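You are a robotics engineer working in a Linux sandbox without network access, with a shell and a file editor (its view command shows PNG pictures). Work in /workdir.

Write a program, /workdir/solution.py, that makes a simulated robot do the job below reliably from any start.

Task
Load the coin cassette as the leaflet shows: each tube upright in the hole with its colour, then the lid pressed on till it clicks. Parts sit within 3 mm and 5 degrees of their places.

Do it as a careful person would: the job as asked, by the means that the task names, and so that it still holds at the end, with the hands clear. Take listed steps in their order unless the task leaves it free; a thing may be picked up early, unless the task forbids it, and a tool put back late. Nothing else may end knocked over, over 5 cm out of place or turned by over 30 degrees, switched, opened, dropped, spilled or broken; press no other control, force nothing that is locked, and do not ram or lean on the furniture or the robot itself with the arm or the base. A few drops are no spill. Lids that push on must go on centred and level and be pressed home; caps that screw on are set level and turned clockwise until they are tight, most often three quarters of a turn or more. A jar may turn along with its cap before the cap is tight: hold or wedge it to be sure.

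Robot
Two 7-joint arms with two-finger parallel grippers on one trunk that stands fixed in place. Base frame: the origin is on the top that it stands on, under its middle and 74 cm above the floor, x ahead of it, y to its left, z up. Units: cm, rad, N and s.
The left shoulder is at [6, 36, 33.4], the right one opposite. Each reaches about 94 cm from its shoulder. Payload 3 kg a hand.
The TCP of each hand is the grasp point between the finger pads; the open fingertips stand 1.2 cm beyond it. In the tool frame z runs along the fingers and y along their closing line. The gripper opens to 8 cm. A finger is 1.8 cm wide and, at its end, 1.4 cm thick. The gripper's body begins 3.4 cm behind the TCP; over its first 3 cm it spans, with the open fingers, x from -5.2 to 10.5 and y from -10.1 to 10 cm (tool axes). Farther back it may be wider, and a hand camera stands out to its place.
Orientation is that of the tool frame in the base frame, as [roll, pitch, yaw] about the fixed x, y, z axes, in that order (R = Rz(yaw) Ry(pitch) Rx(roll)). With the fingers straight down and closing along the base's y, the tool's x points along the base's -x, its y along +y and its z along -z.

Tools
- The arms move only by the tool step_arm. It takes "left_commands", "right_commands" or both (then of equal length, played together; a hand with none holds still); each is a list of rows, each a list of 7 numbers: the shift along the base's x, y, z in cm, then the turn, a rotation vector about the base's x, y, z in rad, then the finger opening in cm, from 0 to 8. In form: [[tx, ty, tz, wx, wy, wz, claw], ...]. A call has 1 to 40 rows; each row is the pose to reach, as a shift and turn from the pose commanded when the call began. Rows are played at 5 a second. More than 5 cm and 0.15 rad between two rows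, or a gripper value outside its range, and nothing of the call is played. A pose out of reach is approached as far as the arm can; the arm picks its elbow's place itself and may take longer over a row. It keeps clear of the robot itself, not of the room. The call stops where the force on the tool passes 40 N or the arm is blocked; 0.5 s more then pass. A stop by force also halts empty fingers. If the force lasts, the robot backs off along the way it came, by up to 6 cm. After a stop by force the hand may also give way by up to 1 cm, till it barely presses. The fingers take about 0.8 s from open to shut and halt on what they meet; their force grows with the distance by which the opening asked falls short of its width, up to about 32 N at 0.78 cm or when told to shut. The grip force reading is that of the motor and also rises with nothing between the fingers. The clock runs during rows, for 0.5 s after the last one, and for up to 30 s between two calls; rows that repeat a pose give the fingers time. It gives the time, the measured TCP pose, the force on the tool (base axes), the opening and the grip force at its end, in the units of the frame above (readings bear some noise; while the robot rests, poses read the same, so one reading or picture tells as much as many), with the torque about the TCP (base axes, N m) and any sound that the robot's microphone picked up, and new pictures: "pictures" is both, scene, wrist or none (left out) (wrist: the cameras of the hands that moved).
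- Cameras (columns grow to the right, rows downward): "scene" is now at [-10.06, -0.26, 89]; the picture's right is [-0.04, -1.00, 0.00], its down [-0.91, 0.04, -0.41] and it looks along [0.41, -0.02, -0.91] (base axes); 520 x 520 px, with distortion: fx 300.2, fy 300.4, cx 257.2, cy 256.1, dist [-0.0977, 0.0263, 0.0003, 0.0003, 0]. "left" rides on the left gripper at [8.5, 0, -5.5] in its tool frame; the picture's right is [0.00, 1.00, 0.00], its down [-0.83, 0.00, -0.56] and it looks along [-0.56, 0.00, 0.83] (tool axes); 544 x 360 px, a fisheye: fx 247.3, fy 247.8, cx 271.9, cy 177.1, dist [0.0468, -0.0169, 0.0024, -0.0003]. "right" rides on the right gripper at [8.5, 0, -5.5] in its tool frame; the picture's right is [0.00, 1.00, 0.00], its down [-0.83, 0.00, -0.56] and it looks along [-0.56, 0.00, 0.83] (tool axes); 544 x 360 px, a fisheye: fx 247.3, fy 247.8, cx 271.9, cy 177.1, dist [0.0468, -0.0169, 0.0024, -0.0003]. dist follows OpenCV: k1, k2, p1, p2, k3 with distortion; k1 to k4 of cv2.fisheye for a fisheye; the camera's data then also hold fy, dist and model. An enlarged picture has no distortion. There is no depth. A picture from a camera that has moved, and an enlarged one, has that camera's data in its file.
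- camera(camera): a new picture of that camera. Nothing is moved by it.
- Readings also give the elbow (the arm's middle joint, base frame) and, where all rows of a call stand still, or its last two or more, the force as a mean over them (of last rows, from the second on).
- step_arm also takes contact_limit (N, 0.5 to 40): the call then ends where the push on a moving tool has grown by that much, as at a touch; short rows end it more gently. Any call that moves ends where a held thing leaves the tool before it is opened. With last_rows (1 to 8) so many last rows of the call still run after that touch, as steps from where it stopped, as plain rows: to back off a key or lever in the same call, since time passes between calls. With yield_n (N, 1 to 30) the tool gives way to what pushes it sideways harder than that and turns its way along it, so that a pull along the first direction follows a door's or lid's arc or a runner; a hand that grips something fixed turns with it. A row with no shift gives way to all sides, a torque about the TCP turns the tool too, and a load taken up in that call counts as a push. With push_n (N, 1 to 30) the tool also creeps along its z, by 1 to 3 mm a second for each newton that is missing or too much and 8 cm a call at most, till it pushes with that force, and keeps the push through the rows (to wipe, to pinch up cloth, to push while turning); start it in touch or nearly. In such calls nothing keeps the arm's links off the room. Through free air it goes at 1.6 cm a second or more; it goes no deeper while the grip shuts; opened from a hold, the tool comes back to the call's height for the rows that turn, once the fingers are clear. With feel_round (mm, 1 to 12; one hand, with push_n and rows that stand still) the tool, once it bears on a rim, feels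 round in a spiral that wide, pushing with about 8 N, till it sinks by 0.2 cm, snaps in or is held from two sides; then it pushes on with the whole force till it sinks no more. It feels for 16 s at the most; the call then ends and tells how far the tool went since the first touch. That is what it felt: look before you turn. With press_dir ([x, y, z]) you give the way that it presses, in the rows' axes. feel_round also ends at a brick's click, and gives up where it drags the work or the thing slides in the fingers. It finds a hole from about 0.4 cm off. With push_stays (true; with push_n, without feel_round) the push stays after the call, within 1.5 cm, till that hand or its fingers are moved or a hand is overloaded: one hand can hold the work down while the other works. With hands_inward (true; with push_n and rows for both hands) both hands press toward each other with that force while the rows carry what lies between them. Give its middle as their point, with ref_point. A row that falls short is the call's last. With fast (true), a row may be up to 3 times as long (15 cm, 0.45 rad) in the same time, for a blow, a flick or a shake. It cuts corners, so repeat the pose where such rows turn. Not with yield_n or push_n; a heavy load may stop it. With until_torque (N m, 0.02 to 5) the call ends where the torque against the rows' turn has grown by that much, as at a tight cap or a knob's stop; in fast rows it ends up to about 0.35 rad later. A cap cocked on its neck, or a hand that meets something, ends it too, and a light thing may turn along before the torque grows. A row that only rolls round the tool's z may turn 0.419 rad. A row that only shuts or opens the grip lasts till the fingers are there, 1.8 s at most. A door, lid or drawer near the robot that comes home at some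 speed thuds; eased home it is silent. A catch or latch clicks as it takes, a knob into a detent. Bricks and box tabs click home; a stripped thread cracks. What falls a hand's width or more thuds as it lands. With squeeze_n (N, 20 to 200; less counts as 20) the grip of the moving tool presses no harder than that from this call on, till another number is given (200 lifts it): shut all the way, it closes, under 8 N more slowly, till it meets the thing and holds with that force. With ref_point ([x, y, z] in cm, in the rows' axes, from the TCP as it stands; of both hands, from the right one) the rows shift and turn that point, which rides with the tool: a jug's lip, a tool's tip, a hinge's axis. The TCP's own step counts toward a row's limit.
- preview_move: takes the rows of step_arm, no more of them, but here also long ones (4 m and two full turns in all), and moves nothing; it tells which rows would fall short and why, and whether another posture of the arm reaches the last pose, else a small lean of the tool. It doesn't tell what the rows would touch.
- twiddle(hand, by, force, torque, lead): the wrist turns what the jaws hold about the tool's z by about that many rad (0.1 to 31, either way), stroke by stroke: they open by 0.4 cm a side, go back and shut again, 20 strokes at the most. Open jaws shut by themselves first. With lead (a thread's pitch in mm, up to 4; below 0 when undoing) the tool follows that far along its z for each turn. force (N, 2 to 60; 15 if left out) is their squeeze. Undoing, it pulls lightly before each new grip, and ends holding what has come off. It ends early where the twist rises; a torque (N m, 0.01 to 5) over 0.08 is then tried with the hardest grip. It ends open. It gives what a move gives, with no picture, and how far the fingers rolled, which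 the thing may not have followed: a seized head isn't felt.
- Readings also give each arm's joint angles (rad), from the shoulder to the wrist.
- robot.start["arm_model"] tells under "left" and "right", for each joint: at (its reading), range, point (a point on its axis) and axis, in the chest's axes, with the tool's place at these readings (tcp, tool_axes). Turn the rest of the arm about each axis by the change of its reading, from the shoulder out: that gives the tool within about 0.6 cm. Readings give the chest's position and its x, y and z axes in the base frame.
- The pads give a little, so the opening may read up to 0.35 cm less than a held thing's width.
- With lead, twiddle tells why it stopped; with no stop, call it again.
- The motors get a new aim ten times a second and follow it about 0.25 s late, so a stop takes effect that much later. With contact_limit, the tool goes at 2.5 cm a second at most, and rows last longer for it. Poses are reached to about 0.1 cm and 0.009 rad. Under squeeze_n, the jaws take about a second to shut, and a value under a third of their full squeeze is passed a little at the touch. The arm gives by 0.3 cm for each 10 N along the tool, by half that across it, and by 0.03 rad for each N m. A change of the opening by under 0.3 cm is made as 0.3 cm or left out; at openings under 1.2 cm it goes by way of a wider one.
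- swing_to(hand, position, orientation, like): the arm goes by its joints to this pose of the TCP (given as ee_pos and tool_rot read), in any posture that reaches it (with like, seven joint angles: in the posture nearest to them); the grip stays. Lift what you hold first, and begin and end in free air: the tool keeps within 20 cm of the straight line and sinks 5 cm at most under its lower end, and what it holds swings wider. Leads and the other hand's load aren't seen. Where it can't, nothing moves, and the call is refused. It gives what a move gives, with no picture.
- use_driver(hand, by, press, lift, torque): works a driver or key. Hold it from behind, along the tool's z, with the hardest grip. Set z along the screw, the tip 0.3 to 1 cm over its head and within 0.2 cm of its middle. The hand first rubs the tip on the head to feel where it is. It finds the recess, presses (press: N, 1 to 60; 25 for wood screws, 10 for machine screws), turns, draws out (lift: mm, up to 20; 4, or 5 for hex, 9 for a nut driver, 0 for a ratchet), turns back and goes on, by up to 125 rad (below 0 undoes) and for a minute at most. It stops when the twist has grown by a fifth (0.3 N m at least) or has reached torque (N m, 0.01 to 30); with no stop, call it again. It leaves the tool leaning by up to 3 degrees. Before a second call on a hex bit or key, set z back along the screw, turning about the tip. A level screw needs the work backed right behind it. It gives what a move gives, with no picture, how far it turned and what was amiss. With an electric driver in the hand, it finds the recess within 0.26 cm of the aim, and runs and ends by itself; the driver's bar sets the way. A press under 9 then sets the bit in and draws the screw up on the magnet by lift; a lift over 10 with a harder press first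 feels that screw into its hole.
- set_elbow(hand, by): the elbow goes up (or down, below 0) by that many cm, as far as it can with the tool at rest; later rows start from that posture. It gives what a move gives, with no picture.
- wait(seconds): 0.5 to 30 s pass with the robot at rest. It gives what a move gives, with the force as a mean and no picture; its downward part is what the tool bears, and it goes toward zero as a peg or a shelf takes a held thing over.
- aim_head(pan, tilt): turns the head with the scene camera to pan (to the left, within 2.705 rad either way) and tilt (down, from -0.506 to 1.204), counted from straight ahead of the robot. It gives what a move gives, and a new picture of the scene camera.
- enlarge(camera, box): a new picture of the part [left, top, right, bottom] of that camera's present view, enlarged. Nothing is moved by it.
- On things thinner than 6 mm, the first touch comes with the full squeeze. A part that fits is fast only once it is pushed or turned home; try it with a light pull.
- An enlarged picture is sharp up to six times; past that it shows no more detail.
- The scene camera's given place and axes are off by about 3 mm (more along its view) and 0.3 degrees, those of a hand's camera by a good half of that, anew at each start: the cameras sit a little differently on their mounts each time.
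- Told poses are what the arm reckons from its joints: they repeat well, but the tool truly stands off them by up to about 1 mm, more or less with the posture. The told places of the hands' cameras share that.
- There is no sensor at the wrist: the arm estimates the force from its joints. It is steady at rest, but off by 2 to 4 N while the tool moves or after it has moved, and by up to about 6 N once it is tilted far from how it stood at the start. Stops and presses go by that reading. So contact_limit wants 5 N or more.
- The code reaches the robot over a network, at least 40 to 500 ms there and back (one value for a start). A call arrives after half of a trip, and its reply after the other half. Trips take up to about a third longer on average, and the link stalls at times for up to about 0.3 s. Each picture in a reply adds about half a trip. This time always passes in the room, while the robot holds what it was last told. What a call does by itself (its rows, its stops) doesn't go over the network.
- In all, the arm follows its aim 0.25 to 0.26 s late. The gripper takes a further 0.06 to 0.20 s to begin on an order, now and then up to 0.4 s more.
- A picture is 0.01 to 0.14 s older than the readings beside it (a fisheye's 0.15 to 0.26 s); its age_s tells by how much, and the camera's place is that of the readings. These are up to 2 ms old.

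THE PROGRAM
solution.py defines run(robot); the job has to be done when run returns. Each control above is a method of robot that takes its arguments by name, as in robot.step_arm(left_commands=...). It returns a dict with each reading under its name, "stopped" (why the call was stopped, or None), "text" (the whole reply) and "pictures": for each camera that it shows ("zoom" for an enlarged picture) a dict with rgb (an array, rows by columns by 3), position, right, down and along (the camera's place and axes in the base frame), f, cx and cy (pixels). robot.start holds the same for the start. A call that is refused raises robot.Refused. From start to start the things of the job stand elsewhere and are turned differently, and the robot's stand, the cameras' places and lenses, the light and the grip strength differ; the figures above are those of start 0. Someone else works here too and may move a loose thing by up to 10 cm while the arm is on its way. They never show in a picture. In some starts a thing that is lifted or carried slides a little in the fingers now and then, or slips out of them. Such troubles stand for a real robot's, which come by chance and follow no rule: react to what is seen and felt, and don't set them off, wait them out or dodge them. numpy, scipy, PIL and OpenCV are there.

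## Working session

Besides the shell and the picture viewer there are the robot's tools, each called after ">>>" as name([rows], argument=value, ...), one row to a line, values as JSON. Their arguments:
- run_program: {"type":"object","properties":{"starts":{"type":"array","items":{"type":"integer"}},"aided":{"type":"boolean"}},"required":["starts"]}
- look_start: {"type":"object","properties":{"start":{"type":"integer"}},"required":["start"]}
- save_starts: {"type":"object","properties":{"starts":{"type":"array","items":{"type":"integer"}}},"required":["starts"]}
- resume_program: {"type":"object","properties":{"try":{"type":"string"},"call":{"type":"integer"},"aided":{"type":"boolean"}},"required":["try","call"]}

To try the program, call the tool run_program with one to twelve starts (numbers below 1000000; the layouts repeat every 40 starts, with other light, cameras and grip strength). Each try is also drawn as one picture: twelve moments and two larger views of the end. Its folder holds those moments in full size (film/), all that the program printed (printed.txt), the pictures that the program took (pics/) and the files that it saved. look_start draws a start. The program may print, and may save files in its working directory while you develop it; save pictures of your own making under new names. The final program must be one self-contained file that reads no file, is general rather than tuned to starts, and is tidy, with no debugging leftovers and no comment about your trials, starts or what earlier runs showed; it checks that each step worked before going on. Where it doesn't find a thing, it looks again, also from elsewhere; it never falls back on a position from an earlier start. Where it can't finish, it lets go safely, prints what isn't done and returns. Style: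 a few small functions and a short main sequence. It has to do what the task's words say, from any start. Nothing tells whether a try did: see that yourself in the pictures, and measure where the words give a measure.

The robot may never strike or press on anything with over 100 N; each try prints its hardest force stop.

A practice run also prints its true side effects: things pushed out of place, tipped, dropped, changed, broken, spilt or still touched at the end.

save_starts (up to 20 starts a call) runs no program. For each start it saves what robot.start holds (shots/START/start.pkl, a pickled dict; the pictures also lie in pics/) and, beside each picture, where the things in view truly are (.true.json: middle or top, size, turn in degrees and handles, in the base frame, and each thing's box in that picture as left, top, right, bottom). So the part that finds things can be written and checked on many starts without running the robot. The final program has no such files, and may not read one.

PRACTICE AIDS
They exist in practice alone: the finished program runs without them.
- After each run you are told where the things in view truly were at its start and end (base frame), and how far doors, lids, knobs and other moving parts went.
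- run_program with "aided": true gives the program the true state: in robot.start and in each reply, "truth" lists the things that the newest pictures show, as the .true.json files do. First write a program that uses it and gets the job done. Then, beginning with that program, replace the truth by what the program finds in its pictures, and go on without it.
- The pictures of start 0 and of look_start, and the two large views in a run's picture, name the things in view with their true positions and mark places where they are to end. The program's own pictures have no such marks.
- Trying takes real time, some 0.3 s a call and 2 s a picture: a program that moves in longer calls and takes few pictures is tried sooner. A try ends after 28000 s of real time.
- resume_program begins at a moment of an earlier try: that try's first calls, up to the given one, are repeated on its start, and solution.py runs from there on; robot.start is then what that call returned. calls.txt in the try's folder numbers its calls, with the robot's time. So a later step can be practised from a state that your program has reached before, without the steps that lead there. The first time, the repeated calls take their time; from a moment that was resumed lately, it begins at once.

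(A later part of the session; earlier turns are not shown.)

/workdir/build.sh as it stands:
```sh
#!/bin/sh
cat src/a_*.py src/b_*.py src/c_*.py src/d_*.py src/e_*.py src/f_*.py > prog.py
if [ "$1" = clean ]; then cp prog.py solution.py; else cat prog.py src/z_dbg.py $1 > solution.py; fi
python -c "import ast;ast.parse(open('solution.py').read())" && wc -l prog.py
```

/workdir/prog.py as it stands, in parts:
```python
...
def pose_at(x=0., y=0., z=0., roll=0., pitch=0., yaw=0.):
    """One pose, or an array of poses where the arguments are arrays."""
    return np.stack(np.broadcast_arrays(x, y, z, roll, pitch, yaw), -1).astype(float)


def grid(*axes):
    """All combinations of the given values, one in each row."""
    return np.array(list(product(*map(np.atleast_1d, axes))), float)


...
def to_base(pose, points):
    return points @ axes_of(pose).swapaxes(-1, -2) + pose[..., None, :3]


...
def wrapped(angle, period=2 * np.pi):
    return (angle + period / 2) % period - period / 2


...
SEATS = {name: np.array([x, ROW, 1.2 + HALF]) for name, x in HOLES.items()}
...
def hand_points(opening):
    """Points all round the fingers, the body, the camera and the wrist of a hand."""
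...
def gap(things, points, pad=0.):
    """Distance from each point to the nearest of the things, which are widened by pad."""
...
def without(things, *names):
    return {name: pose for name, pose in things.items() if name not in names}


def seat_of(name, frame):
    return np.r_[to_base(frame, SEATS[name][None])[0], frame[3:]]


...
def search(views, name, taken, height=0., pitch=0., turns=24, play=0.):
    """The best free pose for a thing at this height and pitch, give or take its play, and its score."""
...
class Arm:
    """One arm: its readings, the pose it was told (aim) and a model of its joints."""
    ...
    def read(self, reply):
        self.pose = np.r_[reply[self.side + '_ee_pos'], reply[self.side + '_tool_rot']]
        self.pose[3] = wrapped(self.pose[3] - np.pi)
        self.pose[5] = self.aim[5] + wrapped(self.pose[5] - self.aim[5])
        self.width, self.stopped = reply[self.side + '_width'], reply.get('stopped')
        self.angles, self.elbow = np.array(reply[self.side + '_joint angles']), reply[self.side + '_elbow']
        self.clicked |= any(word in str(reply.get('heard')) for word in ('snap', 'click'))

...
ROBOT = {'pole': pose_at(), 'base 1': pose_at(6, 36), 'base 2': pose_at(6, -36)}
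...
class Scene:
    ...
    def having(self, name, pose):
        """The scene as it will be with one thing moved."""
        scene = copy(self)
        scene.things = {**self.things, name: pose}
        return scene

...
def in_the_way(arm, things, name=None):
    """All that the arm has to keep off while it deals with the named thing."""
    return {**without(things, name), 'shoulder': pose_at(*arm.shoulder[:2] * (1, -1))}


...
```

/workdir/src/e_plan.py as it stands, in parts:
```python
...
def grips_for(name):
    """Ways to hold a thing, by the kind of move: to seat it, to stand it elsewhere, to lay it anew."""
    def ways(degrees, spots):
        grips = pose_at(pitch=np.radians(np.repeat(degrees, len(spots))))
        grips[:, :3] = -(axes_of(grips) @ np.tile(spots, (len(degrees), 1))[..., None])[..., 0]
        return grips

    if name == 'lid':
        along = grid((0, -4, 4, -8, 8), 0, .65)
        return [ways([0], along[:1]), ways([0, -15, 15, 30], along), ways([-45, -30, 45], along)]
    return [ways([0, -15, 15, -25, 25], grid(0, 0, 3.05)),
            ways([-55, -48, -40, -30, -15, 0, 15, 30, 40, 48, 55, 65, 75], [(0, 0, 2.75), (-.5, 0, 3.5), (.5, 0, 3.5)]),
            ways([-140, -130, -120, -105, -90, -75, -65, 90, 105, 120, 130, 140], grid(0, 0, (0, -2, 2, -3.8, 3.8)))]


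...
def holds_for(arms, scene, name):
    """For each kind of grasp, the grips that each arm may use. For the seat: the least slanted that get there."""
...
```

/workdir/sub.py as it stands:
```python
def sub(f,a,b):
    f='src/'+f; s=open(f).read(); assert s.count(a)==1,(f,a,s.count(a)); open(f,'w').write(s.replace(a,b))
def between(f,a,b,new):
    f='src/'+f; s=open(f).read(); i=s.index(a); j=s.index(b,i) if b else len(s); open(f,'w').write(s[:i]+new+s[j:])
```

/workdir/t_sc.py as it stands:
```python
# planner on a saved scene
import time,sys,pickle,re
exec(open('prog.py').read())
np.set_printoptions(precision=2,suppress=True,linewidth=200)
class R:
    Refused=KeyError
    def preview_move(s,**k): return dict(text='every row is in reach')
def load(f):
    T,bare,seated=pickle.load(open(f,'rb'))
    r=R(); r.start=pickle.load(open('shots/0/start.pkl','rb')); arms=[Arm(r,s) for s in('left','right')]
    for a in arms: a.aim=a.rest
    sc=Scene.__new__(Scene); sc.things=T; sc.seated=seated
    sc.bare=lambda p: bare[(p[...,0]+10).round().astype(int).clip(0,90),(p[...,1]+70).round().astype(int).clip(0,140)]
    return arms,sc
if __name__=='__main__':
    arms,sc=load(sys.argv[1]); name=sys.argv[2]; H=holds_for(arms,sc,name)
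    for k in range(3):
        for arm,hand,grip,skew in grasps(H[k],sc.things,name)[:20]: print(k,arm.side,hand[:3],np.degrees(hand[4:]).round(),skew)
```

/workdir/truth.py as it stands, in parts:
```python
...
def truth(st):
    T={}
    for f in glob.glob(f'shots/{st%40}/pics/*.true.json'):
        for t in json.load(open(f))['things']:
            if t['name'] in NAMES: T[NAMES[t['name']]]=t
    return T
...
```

```bash
cd /workdir && ./build.sh && export OMP_NUM_THREADS=1 && cat > t_prev.py <<'E'
import pickle,re,collections
exec(open('prog.py').read())
np.set_printoptions(precision=1,suppress=True,linewidth=200)
class R: pass
r=R(); r.start=pickle.load(open('shots/7/start.pkl','rb')); A={s:Arm(r,s) for s in('left','right')}
D,_=pickle.load(open('runs/033_start47/prev.pkl','rb'))
rows=[]
for side,h,rr,t in D:
    why='ok' if 'every row' in t else re.search(r'\(row \d+: ([^;]*)',t).group(1) if '(row' in t else t[:50]
    a=A[side]; obs=in_the_way(a,ROBOT); hp=hand_points(5); P=to_base(h,hp)
    g=gap(without(obs,'pole'),P); gp=gap({'pole':pose_at()},P).min()
    rows.append((side,why[-14:],rr,h,g.min(),hp[g.argmin()],P[g.argmin()][2],gp))
if __name__=='__main__':
  print(collections.Counter((x[0],x[1],x[2] is None) for x in rows))
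  for x in sorted([x for x in rows if x[2] is not None],key=lambda x:(x[0],x[1],x[4]))[::2]:
    h=x[3]; print(x[0][0],x[1],'r %.1f'%x[2],'b %3.0f'%np.degrees(np.arctan2(h[1]+36,h[0]-6)),'z',h[2],'p',h[4],'relyaw %4.0f'%np.degrees(wrapped(h[5]-np.arctan2(h[1]+36,h[0]-6))),'gap %.1f'%x[4],x[5],'at z %.0f'%x[6],'pole %.0f'%x[7])
E
python t_prev.py
```

```text
1206 prog.py
Counter({('left', ' the other arm', False): 105, ('right', "e robot's body", False): 44, ('left', "e robot's body", False): 36, ('left', "e robot's body", True): 29, ('left', ' the other arm', True): 13, ('left', ' the shoulder)', True): 10, ('right', ' the shoulder)', False): 8, ('right', "e robot's body", True): 7, ('right', 'ok', False): 5, ('left', ' the shoulder)', False): 2, ('right', ' the shoulder)', True): 1})
l  the other arm r 17.3 b  14 z 15.0 p 0.26 relyaw   98 gap -5.5 [-1.7 10.2 14. ] at z 29 pole 20
l  the other arm r 21.0 b  86 z 2.0 p 0.44 relyaw -149 gap -4.9 [ 3.1 -3.9 28.5] at z 26 pole 9
l  the other arm r 17.9 b  45 z 22.0 p 0.44 relyaw  -76 gap -4.4 [ -2.3 -10.1   3.4] at z 26 pole 20
l  the other arm r 19.1 b  74 z 15.0 p -0.44 relyaw   76 gap -4.2 [ 1.7 10.2 14. ] at z 28 pole 11
l  the other arm r 19.7 b  20 z 22.0 p 0.0 relyaw  168 gap -3.9 [10.9  2.2  6. ] at z 28 pole 20
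l  the other arm r 19.0 b  81 z 15.0 p 0.0 relyaw   96 gap -3.8 [ 1.7 10.2 11.3] at z 26 pole 7
l  the other arm r 12.6 b  25 z 22.0 p 0.44 relyaw  -24 gap -3.6 [-5.2 -2.2  3.8] at z 28 pole 20
l  the other arm r 13.8 b  39 z 8.0 p -0.44 relyaw -164 gap -3.3 [10.9 -2.2  3.8] at z 16 pole 20
l  the other arm r 13.8 b  44 z 9.5 p -0.44 relyaw  159 gap -3.2 [10.9  2.2  3.8] at z 18 pole 20
l  the other arm r 19.7 b  63 z 15.0 p 0.0 relyaw   88 gap -3.0 [ 0.  10.2 11.3] at z 26 pole 11
l  the other arm r 18.5 b  40 z 15.0 p 0.0 relyaw  122 gap -2.8 [ 2.5  9.3 11.3] at z 26 pole 20
l  the other arm r 19.7 b  74 z 15.0 p 0.0 relyaw   69 gap -2.7 [-1.7 10.2 11.3] at z 26 pole 8
l  the other arm r 14.3 b  23 z 8.0 p -0.44 relyaw  170 gap -2.6 [10.9  2.2  3.8] at z 16 pole 20
l  the other arm r 20.9 b  44 z 15.0 p -0.26 relyaw   51 gap -2.6 [-2.5  9.3 14. ] at z 28 pole 20
l  the other arm r 19.1 b  42 z 9.5 p 0.0 relyaw   59 gap -2.3 [-2.5  9.3 14. ] at z 24 pole 20
l  the other arm r 20.3 b   7 z 22.0 p 0.26 relyaw   74 gap -2.2 [-2.3 10.1  3.4] at z 26 pole 20
l  the other arm r 18.5 b  90 z 15.0 p 0.0 relyaw -139 gap -2.1 [10.9 -2.2  8.5] at z 24 pole 11
l  the other arm r 18.5 b  18 z 22.0 p -0.44 relyaw  149 gap -1.9 [10.9  2.2  3.8] at z 30 pole 20
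l  the other arm r 20.9 b  56 z 9.5 p 0.0 relyaw   90 gap -1.8 [ 0.  10.2 14. ] at z 24 pole 9
l  the other arm r 20.9 b  28 z 15.0 p 0.0 relyaw  -92 gap -1.8 [  0.  -10.2   8.5] at z 24 pole 20
l  the other arm r 17.9 b  33 z 22.0 p 0.0 relyaw  -44 gap -1.7 [ -2.3 -10.1   3.4] at z 25 pole 20
l  the other arm r 15.5 b  59 z 15.0 p 0.26 relyaw  -45 gap -1.6 [-2.5 -9.3  8.5] at z 24 pole 13
l  the other arm r 17.3 b  31 z 22.0 p -0.7 relyaw  154 gap -1.4 [10.9  2.2  3.8] at z 32 pole 20
l  the other arm r 20.0 b  87 z 8.0 p -0.26 relyaw  -48 gap -1.3 [-1.1 -4.9 28.5] at z 35 pole 5
l  the other arm r 14.9 b  40 z 15.0 p 0.26 relyaw  -30 gap -1.1 [-5.2 -2.2  6. ] at z 22 pole 20
l  the other arm r 18.5 b  81 z 8.0 p 0.0 relyaw   46 gap -1.0 [-2.5  9.3 14. ] at z 22 pole 6
l  the other arm r 19.7 b  68 z 8.0 p 0.0 relyaw   64 gap -1.0 [ 0.  10.2 14. ] at z 22 pole 6
l  the other arm r 21.5 b 108 z 9.5 p -0.7 relyaw   66 gap -0.8 [ 2.5  9.3 14. ] at z 22 pole 4
l  the other arm r 28.0 b  44 z 9.5 p -0.44 relyaw   13 gap -0.7 [-4.5  2.2 28.5] at z 33 pole 20
l  the other arm r 16.7 b  14 z 15.0 p 0.44 relyaw  -51 gap -0.5 [-2.5 -9.3  6. ] at z 21 pole 20
l  the other arm r 23.2 b  18 z 22.0 p 0.7 relyaw  106 gap -0.4 [ 1.7 10.2  8.5] at z 27 pole 16
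l  the other arm r 19.7 b  21 z 15.0 p 0.0 relyaw  134 gap -0.3 [2.5 9.3 8.5] at z 24 pole 20
l  the other arm r 24.0 b 108 z 8.0 p -0.44 relyaw   43 gap -0.2 [-1.1  4.9 28.5] at z 33 pole 2
l  the other arm r 22.1 b  14 z 15.0 p 0.0 relyaw  -66 gap -0.2 [ -1.7 -10.2   8.5] at z 24 pole 20
l  the other arm r 17.3 b   7 z 2.0 p 0.0 relyaw  137 gap -0.1 [ 3.1  3.9 19.5] at z 22 pole 20
l  the other arm r 19.7 b  56 z 15.0 p 0.0 relyaw  -44 gap -0.1 [-2.5 -9.3  8.5] at z 24 pole 12
l  the other arm r 24.5 b  78 z 8.0 p -0.26 relyaw  -14 gap 0.2 [-4.5 -2.2 28.5] at z 34 pole 4
l  the other arm r 18.5 b  42 z 15.0 p 0.0 relyaw  -26 gap 0.4 [-5.2 -2.2  6. ] at z 21 pole 20
l  the other arm r 16.1 b  64 z 22.0 p 0.44 relyaw    8 gap 0.4 [-5.2  2.2  3.8] at z 28 pole 11
l  the other arm r 23.8 b  43 z 15.0 p 0.26 relyaw  152 gap 0.5 [ 3.1  3.9 28.5] at z 42 pole 17
l  the other arm r 23.2 b  38 z 22.0 p 0.0 relyaw  -87 gap 0.5 [ -1.7 -10.2   6. ] at z 28 pole 20
l  the other arm r 24.0 b  91 z 15.0 p 0.26 relyaw -152 gap 0.6 [10.9 -2.2  8.5] at z 20 pole 7
l  the other arm r 17.9 b  41 z 8.0 p 0.44 relyaw  -65 gap 0.8 [ -2.3 -10.1   3.4] at z 12 pole 20
l  the other arm r 19.1 b  48 z 15.0 p 0.0 relyaw   22 gap 0.9 [-5.2  2.2  6. ] at z 21 pole 20
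l  the other arm r 18.5 b  49 z 9.5 p -1.0 relyaw  100 gap 1.0 [ 2.3 10.1  3.4] at z 13 pole 20
l  the other arm r 19.1 b  47 z 22.0 p 0.0 relyaw  -15 gap 1.0 [-5.2 -2.2  3.8] at z 26 pole 17
l  the other arm r 19.1 b  44 z 15.0 p 0.0 relyaw  -12 gap 1.1 [-5.2 -2.2  6. ] at z 21 pole 20
l  the other arm r 19.0 b  84 z 15.0 p 0.0 relyaw    5 gap 1.2 [-5.2  2.2  6. ] at z 21 pole 7
l  the other arm r 23.8 b   9 z 15.0 p 0.0 relyaw  -70 gap 1.3 [ -1.7 -10.2   6. ] at z 21 pole 20
l  the other arm r 19.7 b  65 z 22.0 p 0.0 relyaw   28 gap 1.6 [-5.2  2.2  3.8] at z 26 pole 12
l  the other arm r 16.7 b  24 z 9.5 p 0.26 relyaw  -27 gap 1.8 [-4.5 -2.2 10.5] at z 21 pole 20
l  the other arm r 19.7 b  55 z 15.0 p 0.0 relyaw    1 gap 2.0 [-5.2  0.   6. ] at z 21 pole 12
l  the other arm r 25.0 b  73 z 22.0 p 0.0 relyaw   85 gap 2.2 [-1.7 10.2  6. ] at z 28 pole 5
l  the shoulder) r 26.2 b  55 z 2.0 p -0.44 relyaw -138 gap 10.2 [10.9 -2.2  8.5] at z 14 pole 7
l e robot's body r 17.9 b   7 z 2.0 p -0.26 relyaw   22 gap -5.9 [-4.5  2.2 28.5] at z 28 pole 20
l e robot's body r 12.6 b  11 z 15.0 p -1.0 relyaw -164 gap -3.1 [10.9 -2.2  3.8] at z 26 pole 20
l e robot's body r 20.3 b  63 z 9.5 p 0.0 relyaw   76 gap -2.5 [-1.7 10.2 14. ] at z 24 pole 8
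l e robot's body r 20.9 b  66 z 9.5 p 0.26 relyaw -105 gap -2.0 [  0.  -10.2  14. ] at z 23 pole 20
l e robot's body r 21.5 b  26 z 9.5 p -0.44 relyaw  -65 gap -1.9 [  1.7 -10.2  14. ] at z 23 pole 20
l e robot's body r 20.9 b  68 z 9.5 p 0.26 relyaw   91 gap -1.7 [-1.7 10.2 14. ] at z 23 pole 8
l e robot's body r 20.9 b  64 z 8.0 p 0.0 relyaw  104 gap -1.0 [ 2.5  9.3 14. ] at z 22 pole 10
l e robot's body r 20.3 b  63 z 8.0 p 0.0 relyaw -108 gap -1.0 [  0.  -10.2  14. ] at z 22 pole 20
l e robot's body r 21.5 b  67 z 8.0 p -0.44 relyaw  -63 gap -0.7 [ 2.5 -9.3 14. ] at z 22 pole 5
l e robot's body r 17.9 b   7 z 9.5 p 0.26 relyaw   59 gap -0.4 [-2.5  9.3 14. ] at z 24 pole 20
l e robot's body r 17.3 b  59 z 2.0 p 0.0 relyaw -138 gap -0.1 [ 3.1 -3.9 19.5] at z 22 pole 20
l e robot's body r 12.0 b  45 z 2.0 p -1.0 relyaw -169 gap 0.6 [10.9 -2.2  3.8] at z 13 pole 12
l e robot's body r 14.5 b  93 z 8.0 p 0.26 relyaw    5 gap 0.6 [-5.   0.  13.5] at z 22 pole 7
l e robot's body r 20.9 b  51 z 8.0 p -0.7 relyaw  -82 gap 0.7 [ 2.5 -9.3 14. ] at z 20 pole 5
l e robot's body r 19.1 b   9 z 8.0 p 0.44 relyaw   71 gap 0.8 [-2.5  9.3 14. ] at z 22 pole 20
l e robot's body r 19.7 b  60 z 2.0 p 0.0 relyaw -116 gap 1.4 [  2.3 -10.1   3.4] at z 5 pole 20
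l e robot's body r 14.3 b  34 z 2.0 p 0.26 relyaw   14 gap 1.5 [-5.2  2.2  3.8] at z 7 pole 20
l e robot's body r 21.5 b  94 z 22.0 p 0.44 relyaw    5 gap 5.8 [-5.2  2.2  3.8] at z 28 pole -1
r  the shoulder) r 12.0 b  49 z 2.0 p 0.7 relyaw  -18 gap 1.4 [-0.9 -3.9 -1.2] at z 2 pole 20
r  the shoulder) r 12.6 b  50 z 8.0 p 0.7 relyaw  -21 gap 1.8 [-0.9 -3.9 -1.2] at z 8 pole 20
r  the shoulder) r 12.0 b  60 z 2.0 p 0.7 relyaw    4 gap 1.9 [-5.2  0.7  3.8] at z 8 pole 10
r  the shoulder) r 14.3 b  66 z 8.0 p 0.7 relyaw  -16 gap 3.8 [-0.9 -3.9 -1.2] at z 8 pole 9
r e robot's body r 12.0 b  14 z 15.0 p -0.7 relyaw -168 gap -4.2 [10.9 -2.2  6. ] at z 27 pole 20
r e robot's body r 13.2 b  30 z 15.0 p -0.7 relyaw -158 gap -3.9 [10.9 -2.2  3.8] at z 25 pole 20
r e robot's body r 11.5 b  83 z 9.5 p -0.7 relyaw -170 gap -3.1 [10.9 -2.2  3.8] at z 19 pole 3
r e robot's body r 11.5 b  94 z 22.0 p 0.7 relyaw  -45 gap -2.9 [-2.3 -8.4  3.4] at z 26 pole 9
r e robot's body r 12.0 b   9 z 15.0 p -1.0 relyaw -167 gap -2.5 [10.9 -2.2  3.8] at z 26 pole 20
r e robot's body r 12.6 b  34 z 8.0 p -0.7 relyaw  162 gap -2.2 [10.9  2.2  3.8] at z 18 pole 20
r e robot's body r 13.8 b  48 z 8.0 p -0.7 relyaw -153 gap -1.0 [10.9 -2.2  3.8] at z 18 pole 14
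r e robot's body r 13.8 b  39 z 8.0 p -0.7 relyaw  151 gap -0.9 [10.9  2.2  3.8] at z 18 pole 20
r e robot's body r 12.6 b  47 z 9.5 p -1.0 relyaw -160 gap -0.3 [10.9 -2.2  6. ] at z 22 pole 10
r e robot's body r 13.2 b  56 z 15.0 p 0.7 relyaw  -25 gap -0.3 [-5.2 -2.2  3.8] at z 21 pole 17
r e robot's body r 14.9 b  53 z 2.0 p -0.7 relyaw -159 gap 0.2 [10.9 -2.2  3.8] at z 12 pole 9
r e robot's body r 14.3 b  31 z 2.0 p -0.7 relyaw  140 gap 0.2 [10.9  2.2  3.8] at z 12 pole 20
r e robot's body r 14.3 b  21 z 2.0 p -0.7 relyaw -140 gap 0.2 [10.9 -2.2  3.8] at z 12 pole 20
r e robot's body r 14.9 b  56 z 9.5 p -1.0 relyaw -137 gap 0.3 [10.9 -2.2  3.8] at z 21 pole 4
r e robot's body r 14.9 b  16 z 9.5 p -1.0 relyaw -136 gap 0.3 [10.9 -2.2  3.8] at z 21 pole 20
r e robot's body r 16.1 b  25 z 2.0 p 0.7 relyaw  -62 gap 0.5 [ -2.3 -10.1   3.4] at z 6 pole 20
r e robot's body r 17.9 b  41 z 2.0 p 0.7 relyaw  -72 gap 0.7 [ -2.3 -10.1   3.4] at z 6 pole 20
r e robot's body r 14.3 b  39 z 2.0 p 0.7 relyaw  -53 gap 0.7 [ -2.3 -10.1   3.4] at z 6 pole 20
r e robot's body r 17.9 b  23 z 8.0 p -1.0 relyaw -104 gap 0.9 [  2.3 -10.1   3.4] at z 12 pole 12
r e robot's body r 14.5 b  78 z 2.0 p -1.0 relyaw  122 gap 1.1 [ 2.3 10.1  3.4] at z 6 pole 9
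r e robot's body r 18.5 b  51 z 8.0 p -1.0 relyaw -102 gap 1.2 [  2.3 -10.1   3.4] at z 12 pole -1
r e robot's body r 12.0 b  67 z 2.0 p 0.7 relyaw  -15 gap 1.6 [-5.2 -2.2  3.8] at z 8 pole 9
r ok r 9.6 b  36 z 22.0 p -1.0 relyaw -164 gap -5.0 [10.9 -2.2  3.8] at z 33 pole 20
r ok r 9.6 b  52 z 22.0 p -1.0 relyaw -172 gap -4.7 [10.9 -0.7  3.8] at z 33 pole 14
```

```bash
cd /workdir && export OMP_NUM_THREADS=1 && cat > e.py <<'E'
from sub import *
sub('src/e_plan.py',"ways([0, -15, 15, -25, 25], grid(0, 0, 3.05))","ways([0, -15, 15, -25, 25, -35, 35], grid(0, 0, (3.05, 3.6)))")
E
python e.py && ./build.sh && cat > tmp.py <<'E'
from t_sc import *
import sys
arms,sc0=load('runs/032_start47/scene_628.pkl')
for dx,dy,dyaw in [(0,0,0),(0,-1,0),(0,-2,0),(0,-3,0),(0,-5,0),(-2,0,0),(-4,0,0),(-2,-2,0),(-4,-4,0),(0,0,.25),(0,0,-.2),(-3,5,0),(-3,10,0),(-3,15,0),(0,17,0)]:
    s=''
    for name in ('blue','red','lid'):
        sc=sc0.having('frame',sc0.things['frame']+pose_at(dx,dy,yaw=dyaw))
        for n in SEATS:
            sc.things[n]=seat_of(n,sc.things['frame']) if list(SEATS).index(n)<list(SEATS).index(name) else pose_at(45,20,5)
        T=time.time();H=holds_for(arms,sc,name)[0]
        s+=f' {name}: '+str({a.side[0]:(int(np.degrees(g[0,4]).round()),round(float(np.linalg.norm(g[0,:3])),1)) for a,g in H.items()})
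    print(dx,dy,dyaw,s,'%.1fs'%(time.time()-T))
E
timeout 500 python tmp.py
```

```text
grip 0.0
   seat [ 14.35 -16.94   9.5    0.     0.     3.05] room 0.75 {'frame': (0.1, [2.3, 0.0, 3.4]), 'base 2': (-0.8, [1.7, 10.2, 14.0]), 'shoulder': (-1.8, [1.7, 10.2, 14.0])}
   seat [ 14.35 -16.94   9.5    0.     0.    -0.09] room 0.77 {'frame': (0.1, [-2.3, 0.0, 3.4]), 'base 2': (-0.8, [-1.7, -10.2, 14.0]), 'shoulder': (-1.8, [-1.7, -10.2, 14.0])}
   beside [14.98 -9.97 15.    0.    0.    3.05] room 0.53 {}
   beside [14.98 -9.97 22.5   0.    0.    3.05] room 0.57 {}
   beside [ 13.71 -23.91  15.     0.     0.     3.05] room 0.72 {'base 2': (-6.1, [2.5, 9.3, 14.0]), 'shoulder': (-7.1, [2.5, 9.3, 14.0])}
   beside [ 13.71 -23.91  22.5    0.     0.     3.05] room 0.72 {'base 2': (-6.1, [2.5, 9.3, 6.0]), 'shoulder': (-7.1, [2.5, 9.3, 6.0])}
   beside [14.98 -9.97 15.    0.    0.   -0.09] room 0.53 {}
   beside [14.98 -9.97 22.5   0.    0.   -0.09] room 0.57 {}
   beside [ 13.71 -23.91  15.     0.     0.    -0.09] room 1.02 {'base 2': (-6.1, [-2.5, -9.3, 14.0]), 'shoulder': (-7.1, [-2.5, -9.3, 14.0])}
   beside [ 13.71 -23.91  22.5    0.     0.    -0.09] room 1.06 {'base 2': (-6.1, [-2.5, -9.3, 6.0]), 'shoulder': (-7.1, [-2.5, -9.3, 6.0])}
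grip -15.0
   seat [ 14.35 -16.94   9.5    0.     0.26   3.05] room 0.24 {'frame': (-0.1, [2.3, 0.0, 3.4]), 'base 2': (-1.6, [1.7, 10.2, 14.0]), 'shoulder': (-2.0, [0.0, 10.2, 14.0])}
   seat [ 14.35 -16.94   9.5    0.     0.26  -0.09] room 0.84 {'frame': (0.9, [-0.9, -2.4, -1.2]), 'blue': (0.5, [2.3, 0.0, 3.4]), 'orange': (-0.4, [7.3, -0.7, 3.8]), 'green': (-0.7, [10.9, -0.7, 3.8]), 'base 2': (0.9, [-1.7, -10.2, 11.3]), 'shoulder': (0.1, [-2.5, -9.3, 11.3])}
   beside [14.98 -9.97 15.    0.    0.26  3.05] room 0.31 {}
   beside [14.98 -9.97 22.5   0.    0.26  3.05] room 0.44 {}
   beside [ 13.71 -23.91  15.     0.     0.26   3.05] room 0.37 {'base 2': (-7.5, [0.0, 10.2, 14.0]), 'shoulder': (-7.5, [0.0, 10.2, 14.0])}
   beside [ 13.71 -23.91  22.5    0.     0.26   3.05] room 0.44 {'base 2': (-8.2, [1.7, 10.2, 11.3]), 'shoulder': (-9.4, [1.7, 10.2, 14.0])}
   beside [14.98 -9.97 15.    0.    0.26 -0.09] room 0.61 {}
   beside [14.98 -9.97 22.5   0.    0.26 -0.09] room 0.64 {}
   beside [ 13.71 -23.91  15.     0.     0.26  -0.09] room -1.00 {'base 2': (-3.6, [-2.5, -9.3, 11.3]), 'shoulder': (-4.6, [-2.5, -9.3, 11.3])}
   beside [ 13.71 -23.91  22.5    0.     0.26  -0.09] room -1.00 {'base 2': (-5.4, [-2.3, -10.1, 3.4]), 'shoulder': (-5.8, [-2.5, -9.3, 6.0])}
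grip 15.0
   seat [ 14.35 -16.94   9.5    0.    -0.26   3.05] room 0.84 {'frame': (0.9, [0.9, 2.4, -1.2]), 'blue': (0.5, [-2.3, 0.0, 3.4]), 'orange': (0.5, [-5.2, 0.7, 3.8]), 'base 2': (0.9, [1.7, 10.2, 11.3]), 'shoulder': (0.1, [2.5, 9.3, 11.3])}
   seat [ 14.35 -16.94   9.5    0.    -0.26  -0.09] room 0.76 {'frame': (-0.1, [-2.3, 0.0, 3.4]), 'base 2': (-1.6, [-1.7, -10.2, 14.0]), 'shoulder': (-2.0, [0.0, -10.2, 14.0])}
   beside [14.98 -9.97 15.    0.   -0.26  3.05] room 0.61 {}
   beside [14.98 -9.97 22.5   0.   -0.26  3.05] room 0.64 {}
   beside [ 13.71 -23.91  15.     0.    -0.26   3.05] room -1.00 {'base 2': (-3.6, [2.5, 9.3, 11.3]), 'shoulder': (-4.6, [2.5, 9.3, 11.3])}
   beside [ 13.71 -23.91  22.5    0.    -0.26   3.05] room -1.00 {'base 2': (-5.4, [2.3, 10.1, 3.4]), 'shoulder': (-5.8, [2.5, 9.3, 6.0])}
   beside [14.98 -9.97 15.    0.   -0.26 -0.09] room 0.51 {}
   beside [14.98 -9.97 22.5   0.   -0.26 -0.09] room 0.54 {}
   beside [ 13.71 -23.91  15.     0.    -0.26  -0.09] room 1.00 {'base 2': (-7.5, [0.0, -10.2, 14.0]), 'shoulder': (-7.5, [0.0, -10.2, 14.0])}
   beside [ 13.71 -23.91  22.5    0.    -0.26  -0.09] room 1.02 {'base 2': (-8.2, [-1.7, -10.2, 11.3]), 'shoulder': (-9.4, [-1.7, -10.2, 14.0])}
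grip -25.0
   seat [ 14.35 -16.94   9.5    0.     0.44   3.05] room -0.03 {'frame': (-0.1, [2.3, -1.7, 3.4]), 'base 2': (-1.7, [-1.7, 10.2, 14.0]), 'shoulder': (-1.9, [-1.7, 10.2, 14.0])}
   seat [ 14.35 -16.94   9.5    0.     0.44  -0.09] room 0.90 {'frame': (0.8, [-0.9, -2.4, -1.2]), 'blue': (-0.1, [2.3, 0.0, 3.4]), 'orange': (-0.3, [7.3, -0.7, 3.8]), 'green': (-0.7, [10.9, -0.7, 3.8])}
   beside [14.98 -9.97 15.    0.    0.44  3.05] room 0.03 {}
   beside [14.98 -9.97 22.5   0.    0.44  3.05] room 0.20 {}
   beside [ 13.71 -23.91  15.     0.     0.44   3.05] room 0.15 {'base 2': (-7.4, [-1.7, 10.2, 14.0]), 'shoulder': (-7.7, [-2.5, 9.3, 14.0])}
   beside [ 13.71 -23.91  22.5    0.     0.44   3.05] room 0.25 {'base 2': (-8.9, [1.7, 10.2, 11.3]), 'shoulder': (-9.9, [1.7, 10.2, 11.3])}
   beside [14.98 -9.97 15.    0.    0.44 -0.09] room 0.67 {}
   beside [14.98 -9.97 22.5   0.    0.44 -0.09] room 0.70 {}
   beside [ 13.71 -23.91  15.     0.     0.44  -0.09] room -1.00 {'base 2': (-2.8, [-2.5, -9.3, 8.5]), 'shoulder': (-2.8, [-2.5, -7.4, 8.5])}
   beside [ 13.71 -23.91  22.5    0.     0.44  -0.09] room -1.00 {'base 2': (-5.0, [-2.3, -10.1, 3.4]), 'shoulder': (-5.6, [-2.3, -10.1, 3.4])}
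grip 25.0
   seat [ 14.35 -16.94   9.5    0.    -0.44   3.05] room 0.90 {'frame': (0.8, [0.9, 2.4, -1.2]), 'blue': (-0.1, [-2.3, 0.0, 3.4]), 'orange': (0.2, [-5.2, 0.7, 3.8])}
   seat [ 14.35 -16.94   9.5    0.    -0.44  -0.09] room 0.78 {'frame': (-0.1, [-2.3, 0.0, 3.4]), 'base 2': (-1.7, [1.7, -10.2, 14.0]), 'shoulder': (-1.9, [1.7, -10.2, 14.0])}
   beside [14.98 -9.97 15.    0.   -0.44  3.05] room 0.67 {}
   beside [14.98 -9.97 22.5   0.   -0.44  3.05] room 0.70 {}
   beside [ 13.71 -23.91  15.     0.    -0.44   3.05] room -1.00 {'base 2': (-2.8, [2.5, 9.3, 8.5]), 'shoulder': (-2.8, [2.5, 7.4, 8.5])}
   beside [ 13.71 -23.91  22.5    0.    -0.44   3.05] room -1.00 {'base 2': (-5.0, [2.3, 10.1, 3.4]), 'shoulder': (-5.6, [2.3, 10.1, 3.4])}
   beside [14.98 -9.97 15.    0.   -0.44 -0.09] room 0.53 {}
   beside [14.98 -9.97 22.5   0.   -0.44 -0.09] room 0.54 {}
   beside [ 13.71 -23.91  15.     0.    -0.44  -0.09] room 1.01 {'base 2': (-7.4, [1.7, -10.2, 14.0]), 'shoulder': (-7.7, [2.5, -9.3, 14.0])}
   beside [ 13.71 -23.91  22.5    0.    -0.44  -0.09] room 1.02 {'base 2': (-8.9, [-1.7, -10.2, 11.3]), 'shoulder': (-9.9, [-1.7, -10.2, 11.3])}Traceback (most recent call last):
  File "/workdir/e.py", line 2, in <module>
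    sub('src/e_plan.py',"ways([0, -15, 15, -25, 25], grid(0, 0, 3.05))","ways([0, -15, 15, -25, 25, -35, 35], grid(0, 0, (3.05, 3.6)))")
    ~~~^^^^^^^^^^^^^^^^^^^^^^^^^^^^^^^^^^^^^^^^^^^^^^^^^^^^^^^^^^^^^^^^^^^^^^^^^^^^^^^^^^^^^^^^^^^^^^^^^^^^^^^^^^^^^^^^^^^^^^^^^^^^^^^^^
  File "/workdir/sub.py", line 2, in sub
    f='src/'+f; s=open(f).read(); assert s.count(a)==1,(f,a,s.count(a)); open(f,'w').write(s.replace(a,b))
                  ~~~~^^^
FileNotFoundError: [Errno 2] No such file or directory: 'src/src/e_plan.py'
```

```bash
cd /workdir && export OMP_NUM_THREADS=1 && cat > e.py <<'E'
from sub import *
sub('e_plan.py',"ways([0, -15, 15, -25, 25], grid(0, 0, 3.05))","ways([0, -15, 15, -25, 25, -35, 35], grid(0, 0, (3.05, 3.6)))")
E
python e.py; ./build.sh; cat > t_shift.py <<'E'
from t_sc import *
import sys
arms,sc0=load('runs/032_start47/scene_628.pkl')
for dx,dy,dyaw in [(0,0,0),(0,-1,0),(0,-2,0),(0,-3,0),(0,-5,0),(-2,0,0),(-4,0,0),(-2,-2,0),(-4,-4,0),(0,0,.25),(0,0,-.2),(-3,5,0),(-3,10,0),(-3,15,0),(0,17,0)]:
    s=''
    for name in ('blue','red','lid'):
        sc=sc0.having('frame',sc0.things['frame']+pose_at(dx,dy,yaw=dyaw))
        for n in SEATS:
            sc.things[n]=seat_of(n,sc.things['frame']) if list(SEATS).index(n)<list(SEATS).index(name) else pose_at(45,20,5)
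        T=time.time();H=holds_for(arms,sc,name)[0]
        s+=f' {name}: '+str({a.side[0]:(int(np.degrees(g[0,4]).round()),round(float(np.linalg.norm(g[0,:3])),1)) for a,g in H.items()})
    print(dx,dy,dyaw,s,'%.1fs'%(time.time()-T))
E
timeout 500 python t_shift.py; python - <<'E'
import json,glob
from truth import *
for st in range(30):
    try:
        t=truth(st); 
        f=t['frame'] if 'frame' in t else [v for k,v in t.items() if 'frame' in k][0]
        print(st,f)
    except Exception as e: print(st,e)
E
```

```text
1206 prog.py
0 0 0  blue: {'l': (15, 3.0)} red: {} lid: {'l': (0, 0.7)} 0.1s
0 -1 0  blue: {'l': (15, 3.0)} red: {} lid: {'l': (0, 0.7)} 0.1s
0 -2 0  blue: {'l': (15, 3.0)} red: {} lid: {'l': (0, 0.7)} 0.2s
0 -3 0  blue: {'l': (15, 3.0)} red: {} lid: {'l': (0, 0.7)} 0.2s
0 -5 0  blue: {} red: {} lid: {'l': (0, 0.7)} 0.1s
-2 0 0  blue: {'l': (15, 3.0)} red: {} lid: {'l': (0, 0.7)} 0.2s
-4 0 0  blue: {} red: {} lid: {'l': (0, 0.7)} 0.1s
-2 -2 0  blue: {} red: {} lid: {'l': (0, 0.7)} 0.2s
-4 -4 0  blue: {} red: {} lid: {} 0.1s
0 0 0.25  blue: {'l': (0, 3.0)} red: {} lid: {'l': (0, 0.7)} 0.1s
0 0 -0.2  blue: {'l': (15, 3.0)} red: {} lid: {'l': (0, 0.7)} 0.1s
-3 5 0  blue: {'l': (0, 3.0)} red: {'l': (0, 3.0)} lid: {'l': (0, 0.7)} 0.2s
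-3 10 0  blue: {'l': (0, 3.0), 'r': (15, 3.0)} red: {'l': (0, 3.0), 'r': (15, 3.0)} lid: {'l': (0, 0.7), 'r': (0, 0.7)} 0.3s
-3 15 0  blue: {'l': (0, 3.0), 'r': (0, 3.0)} red: {'l': (0, 3.0), 'r': (0, 3.0)} lid: {'l': (0, 0.7), 'r': (0, 0.7)} 0.3s
0 17 0  blue: {'l': (0, 3.0), 'r': (0, 3.0)} red: {'l': (0, 3.0), 'r': (0, 3.0)} lid: {'l': (0, 0.7), 'r': (0, 0.7)} 0.2s
0 {'name': 'cassette frame', 'centre': [40.1, -1.0, 6.4], 'size': [28.0, 8.8, 12.8], 'yaw': -79.0, 'tilt': 0, 'foot_top_z': [0.0, 12.9], 'box': [-15, 4, 124, 118]}
1 {'name': 'cassette frame', 'centre': [39.9, -8.9, 6.4], 'size': [28.0, 8.8, 12.8], 'yaw': -102.0, 'tilt': 0, 'foot_top_z': [0.0, 12.9], 'box': [-9, -62, 163, 83]}
2 {'name': 'cassette frame', 'centre': [37.3, 2.4, 6.4], 'size': [28.0, 8.8, 12.8], 'yaw': -83.0, 'tilt': 0, 'foot_top_z': [0.0, 12.9], 'box': [-14, 2, 96, 110]}
3 {'name': 'cassette frame', 'centre': [34.0, -6.7, 6.4], 'size': [28.0, 8.8, 12.8], 'yaw': -102.0, 'tilt': 0, 'foot_top_z': [0.0, 12.9], 'box': [-4, -53, 109, 63]}
4 {'name': 'cassette frame', 'centre': [32.1, -8.8, 6.4], 'size': [28.0, 8.8, 12.8], 'yaw': -95.0, 'tilt': 0, 'foot_top_z': [0.0, 12.9], 'box': [3, -75, 113, 40]}
5 {'name': 'cassette frame', 'centre': [25.2, -14.5, 6.4], 'size': [28.0, 8.8, 12.8], 'yaw': 68.0, 'tilt': 0, 'foot_top_z': [0.0, 12.9], 'box': [-1, -86, 134, 53]}
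6 {'name': 'cassette frame', 'centre': [45.0, 0.9, 6.4], 'size': [28.0, 8.8, 12.8], 'yaw': -90.0, 'tilt': 0, 'foot_top_z': [0.0, 12.9], 'box': [7, 51, 188, 140]}
7 {'name': 'cassette frame', 'centre': [23.9, -17.6, 6.4], 'size': [28.0, 8.8, 12.8], 'yaw': 174.0, 'tilt': 0, 'foot_top_z': [0.0, 12.9], 'box': [24, -75, 90, -13]}
8 {'name': 'cassette frame', 'centre': [34.9, -8.7, 6.4], 'size': [28.0, 8.8, 12.8], 'yaw': -105.0, 'tilt': 0, 'foot_top_z': [0.0, 12.9], 'box': [-7, -93, 201, 76]}
9 {'name': 'cassette frame', 'centre': [40.9, -0.9, 6.4], 'size': [28.0, 8.8, 12.8], 'yaw': -94.0, 'tilt': 0, 'foot_top_z': [0.0, 12.9], 'box': [-15, 10, 107, 115]}
10 {'name': 'cassette frame', 'centre': [24.9, -6.5, 6.4], 'size': [28.0, 8.8, 12.8], 'yaw': -92.0, 'tilt': 0, 'foot_top_z': [0.0, 12.9], 'box': [0, -85, 137, 48]}
11 {'name': 'cassette frame', 'centre': [41.2, 0.2, 6.4], 'size': [28.0, 8.8, 12.8], 'yaw': -100.0, 'tilt': 0, 'foot_top_z': [0.0, 12.9], 'box': [-17, 16, 112, 135]}
12 {'name': 'cassette frame', 'centre': [37.3, 10.2, 6.4], 'size': [28.0, 8.8, 12.8], 'yaw': -85.0, 'tilt': 0, 'foot_top_z': [0.0, 12.9], 'box': [-15, 32, 119, 125]}
13 {'name': 'cassette frame', 'centre': [41.2, -1.4, 6.4], 'size': [28.0, 8.8, 12.8], 'yaw': -95.0, 'tilt': 0, 'foot_top_z': [0.0, 12.9], 'box': [-14, 19, 103, 114]}
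14 {'name': 'cassette frame', 'centre': [37.1, 9.6, 6.4], 'size': [28.0, 8.8, 12.8], 'yaw': -97.0, 'tilt': 0, 'foot_top_z': [0.0, 12.9], 'box': [-16, 21, 127, 124]}
15 {'name': 'cassette frame', 'centre': [38.7, -11.8, 6.4], 'size': [28.0, 8.8, 12.8], 'yaw': 85.0, 'tilt': 0, 'foot_top_z': [0.0, 12.9], 'box': [9, -84, 110, 22]}
16 {'name': 'cassette frame', 'centre': [34.2, -16.7, 6.4], 'size': [28.0, 8.8, 12.8], 'yaw': -88.0, 'tilt': 0, 'foot_top_z': [0.0, 12.9], 'box': [3, -73, 110, 39]}
17 {'name': 'cassette frame', 'centre': [45.5, 2.6, 6.4], 'size': [28.0, 8.8, 12.8], 'yaw': 85.0, 'tilt': 0, 'foot_top_z': [0.0, 12.9], 'box': [-16, 17, 154, 122]}
18 {'name': 'cassette frame', 'centre': [36.9, -8.8, 6.4], 'size': [28.0, 8.8, 12.8], 'yaw': 77.0, 'tilt': 0, 'foot_top_z': [0.0, 12.9], 'box': [-9, -44, 114, 84]}
19 {'name': 'cassette frame', 'centre': [25.6, -7.5, 6.4], 'size': [28.0, 8.8, 12.8], 'yaw': -89.0, 'tilt': 0, 'foot_top_z': [0.0, 12.9]}
20 {'name': 'cassette frame', 'centre': [38.5, -7.2, 6.4], 'size': [28.0, 8.8, 12.8], 'yaw': -75.0, 'tilt': 0, 'foot_top_z': [0.0, 12.9], 'box': [-8, -64, 102, 81]}
21 {'name': 'cassette frame', 'centre': [34.6, -11.2, 6.4], 'size': [28.0, 8.8, 12.8], 'yaw': -87.0, 'tilt': 0, 'foot_top_z': [0.0, 12.9], 'box': [-6, -48, 109, 71]}
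22 {'name': 'cassette frame', 'centre': [36.7, 10.0, 6.4], 'size': [28.0, 8.8, 12.8], 'yaw': -77.0, 'tilt': 0, 'foot_top_z': [0.0, 12.9], 'box': [-19, 57, 87, 165]}
23 {'name': 'cassette frame', 'centre': [38.7, -12.1, 6.4], 'size': [28.0, 8.8, 12.8], 'yaw': -70.0, 'tilt': 0, 'foot_top_z': [0.0, 12.9], 'box': [-7, -80, 101, 74]}
24 {'name': 'cassette frame', 'centre': [37.1, -7.3, 6.4], 'size': [28.0, 8.8, 12.8], 'yaw': -92.0, 'tilt': 0, 'foot_top_z': [0.0, 12.9], 'box': [-9, -36, 157, 83]}
25 {'name': 'cassette frame', 'centre': [38.9, -7.2, 6.4], 'size': [28.0, 8.8, 12.8], 'yaw': -77.0, 'tilt': 0, 'foot_top_z': [0.0, 12.9], 'box': [-11, -27, 106, 95]}
26 {'name': 'cassette frame', 'centre': [33.9, -5.2, 6.4], 'size': [28.0, 8.8, 12.8], 'yaw': 171.0, 'tilt': 0, 'foot_top_z': [0.0, 12.9], 'box': [-17, -100, 161, 136]}
27 {'name': 'cassette frame', 'centre': [30.2, -14.0, 6.4], 'size': [28.0, 8.8, 12.8], 'yaw': -90.0, 'tilt': 0, 'foot_top_z': [0.0, 12.9], 'box': [25, -73, 85, -15]}
28 {'name': 'cassette frame', 'centre': [35.9, -10.0, 6.4], 'size': [28.0, 8.8, 12.8], 'yaw': -90.0, 'tilt': 0, 'foot_top_z': [0.0, 12.9], 'box': [3, -86, 153, 38]}
29 {'name': 'cassette frame', 'centre': [33.8, -15.0, 6.4], 'size': [28.0, 8.8, 12.8], 'yaw': -74.0, 'tilt': 0, 'foot_top_z': [0.0, 12.9], 'box': [-7, -95, 143, 75]}
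```

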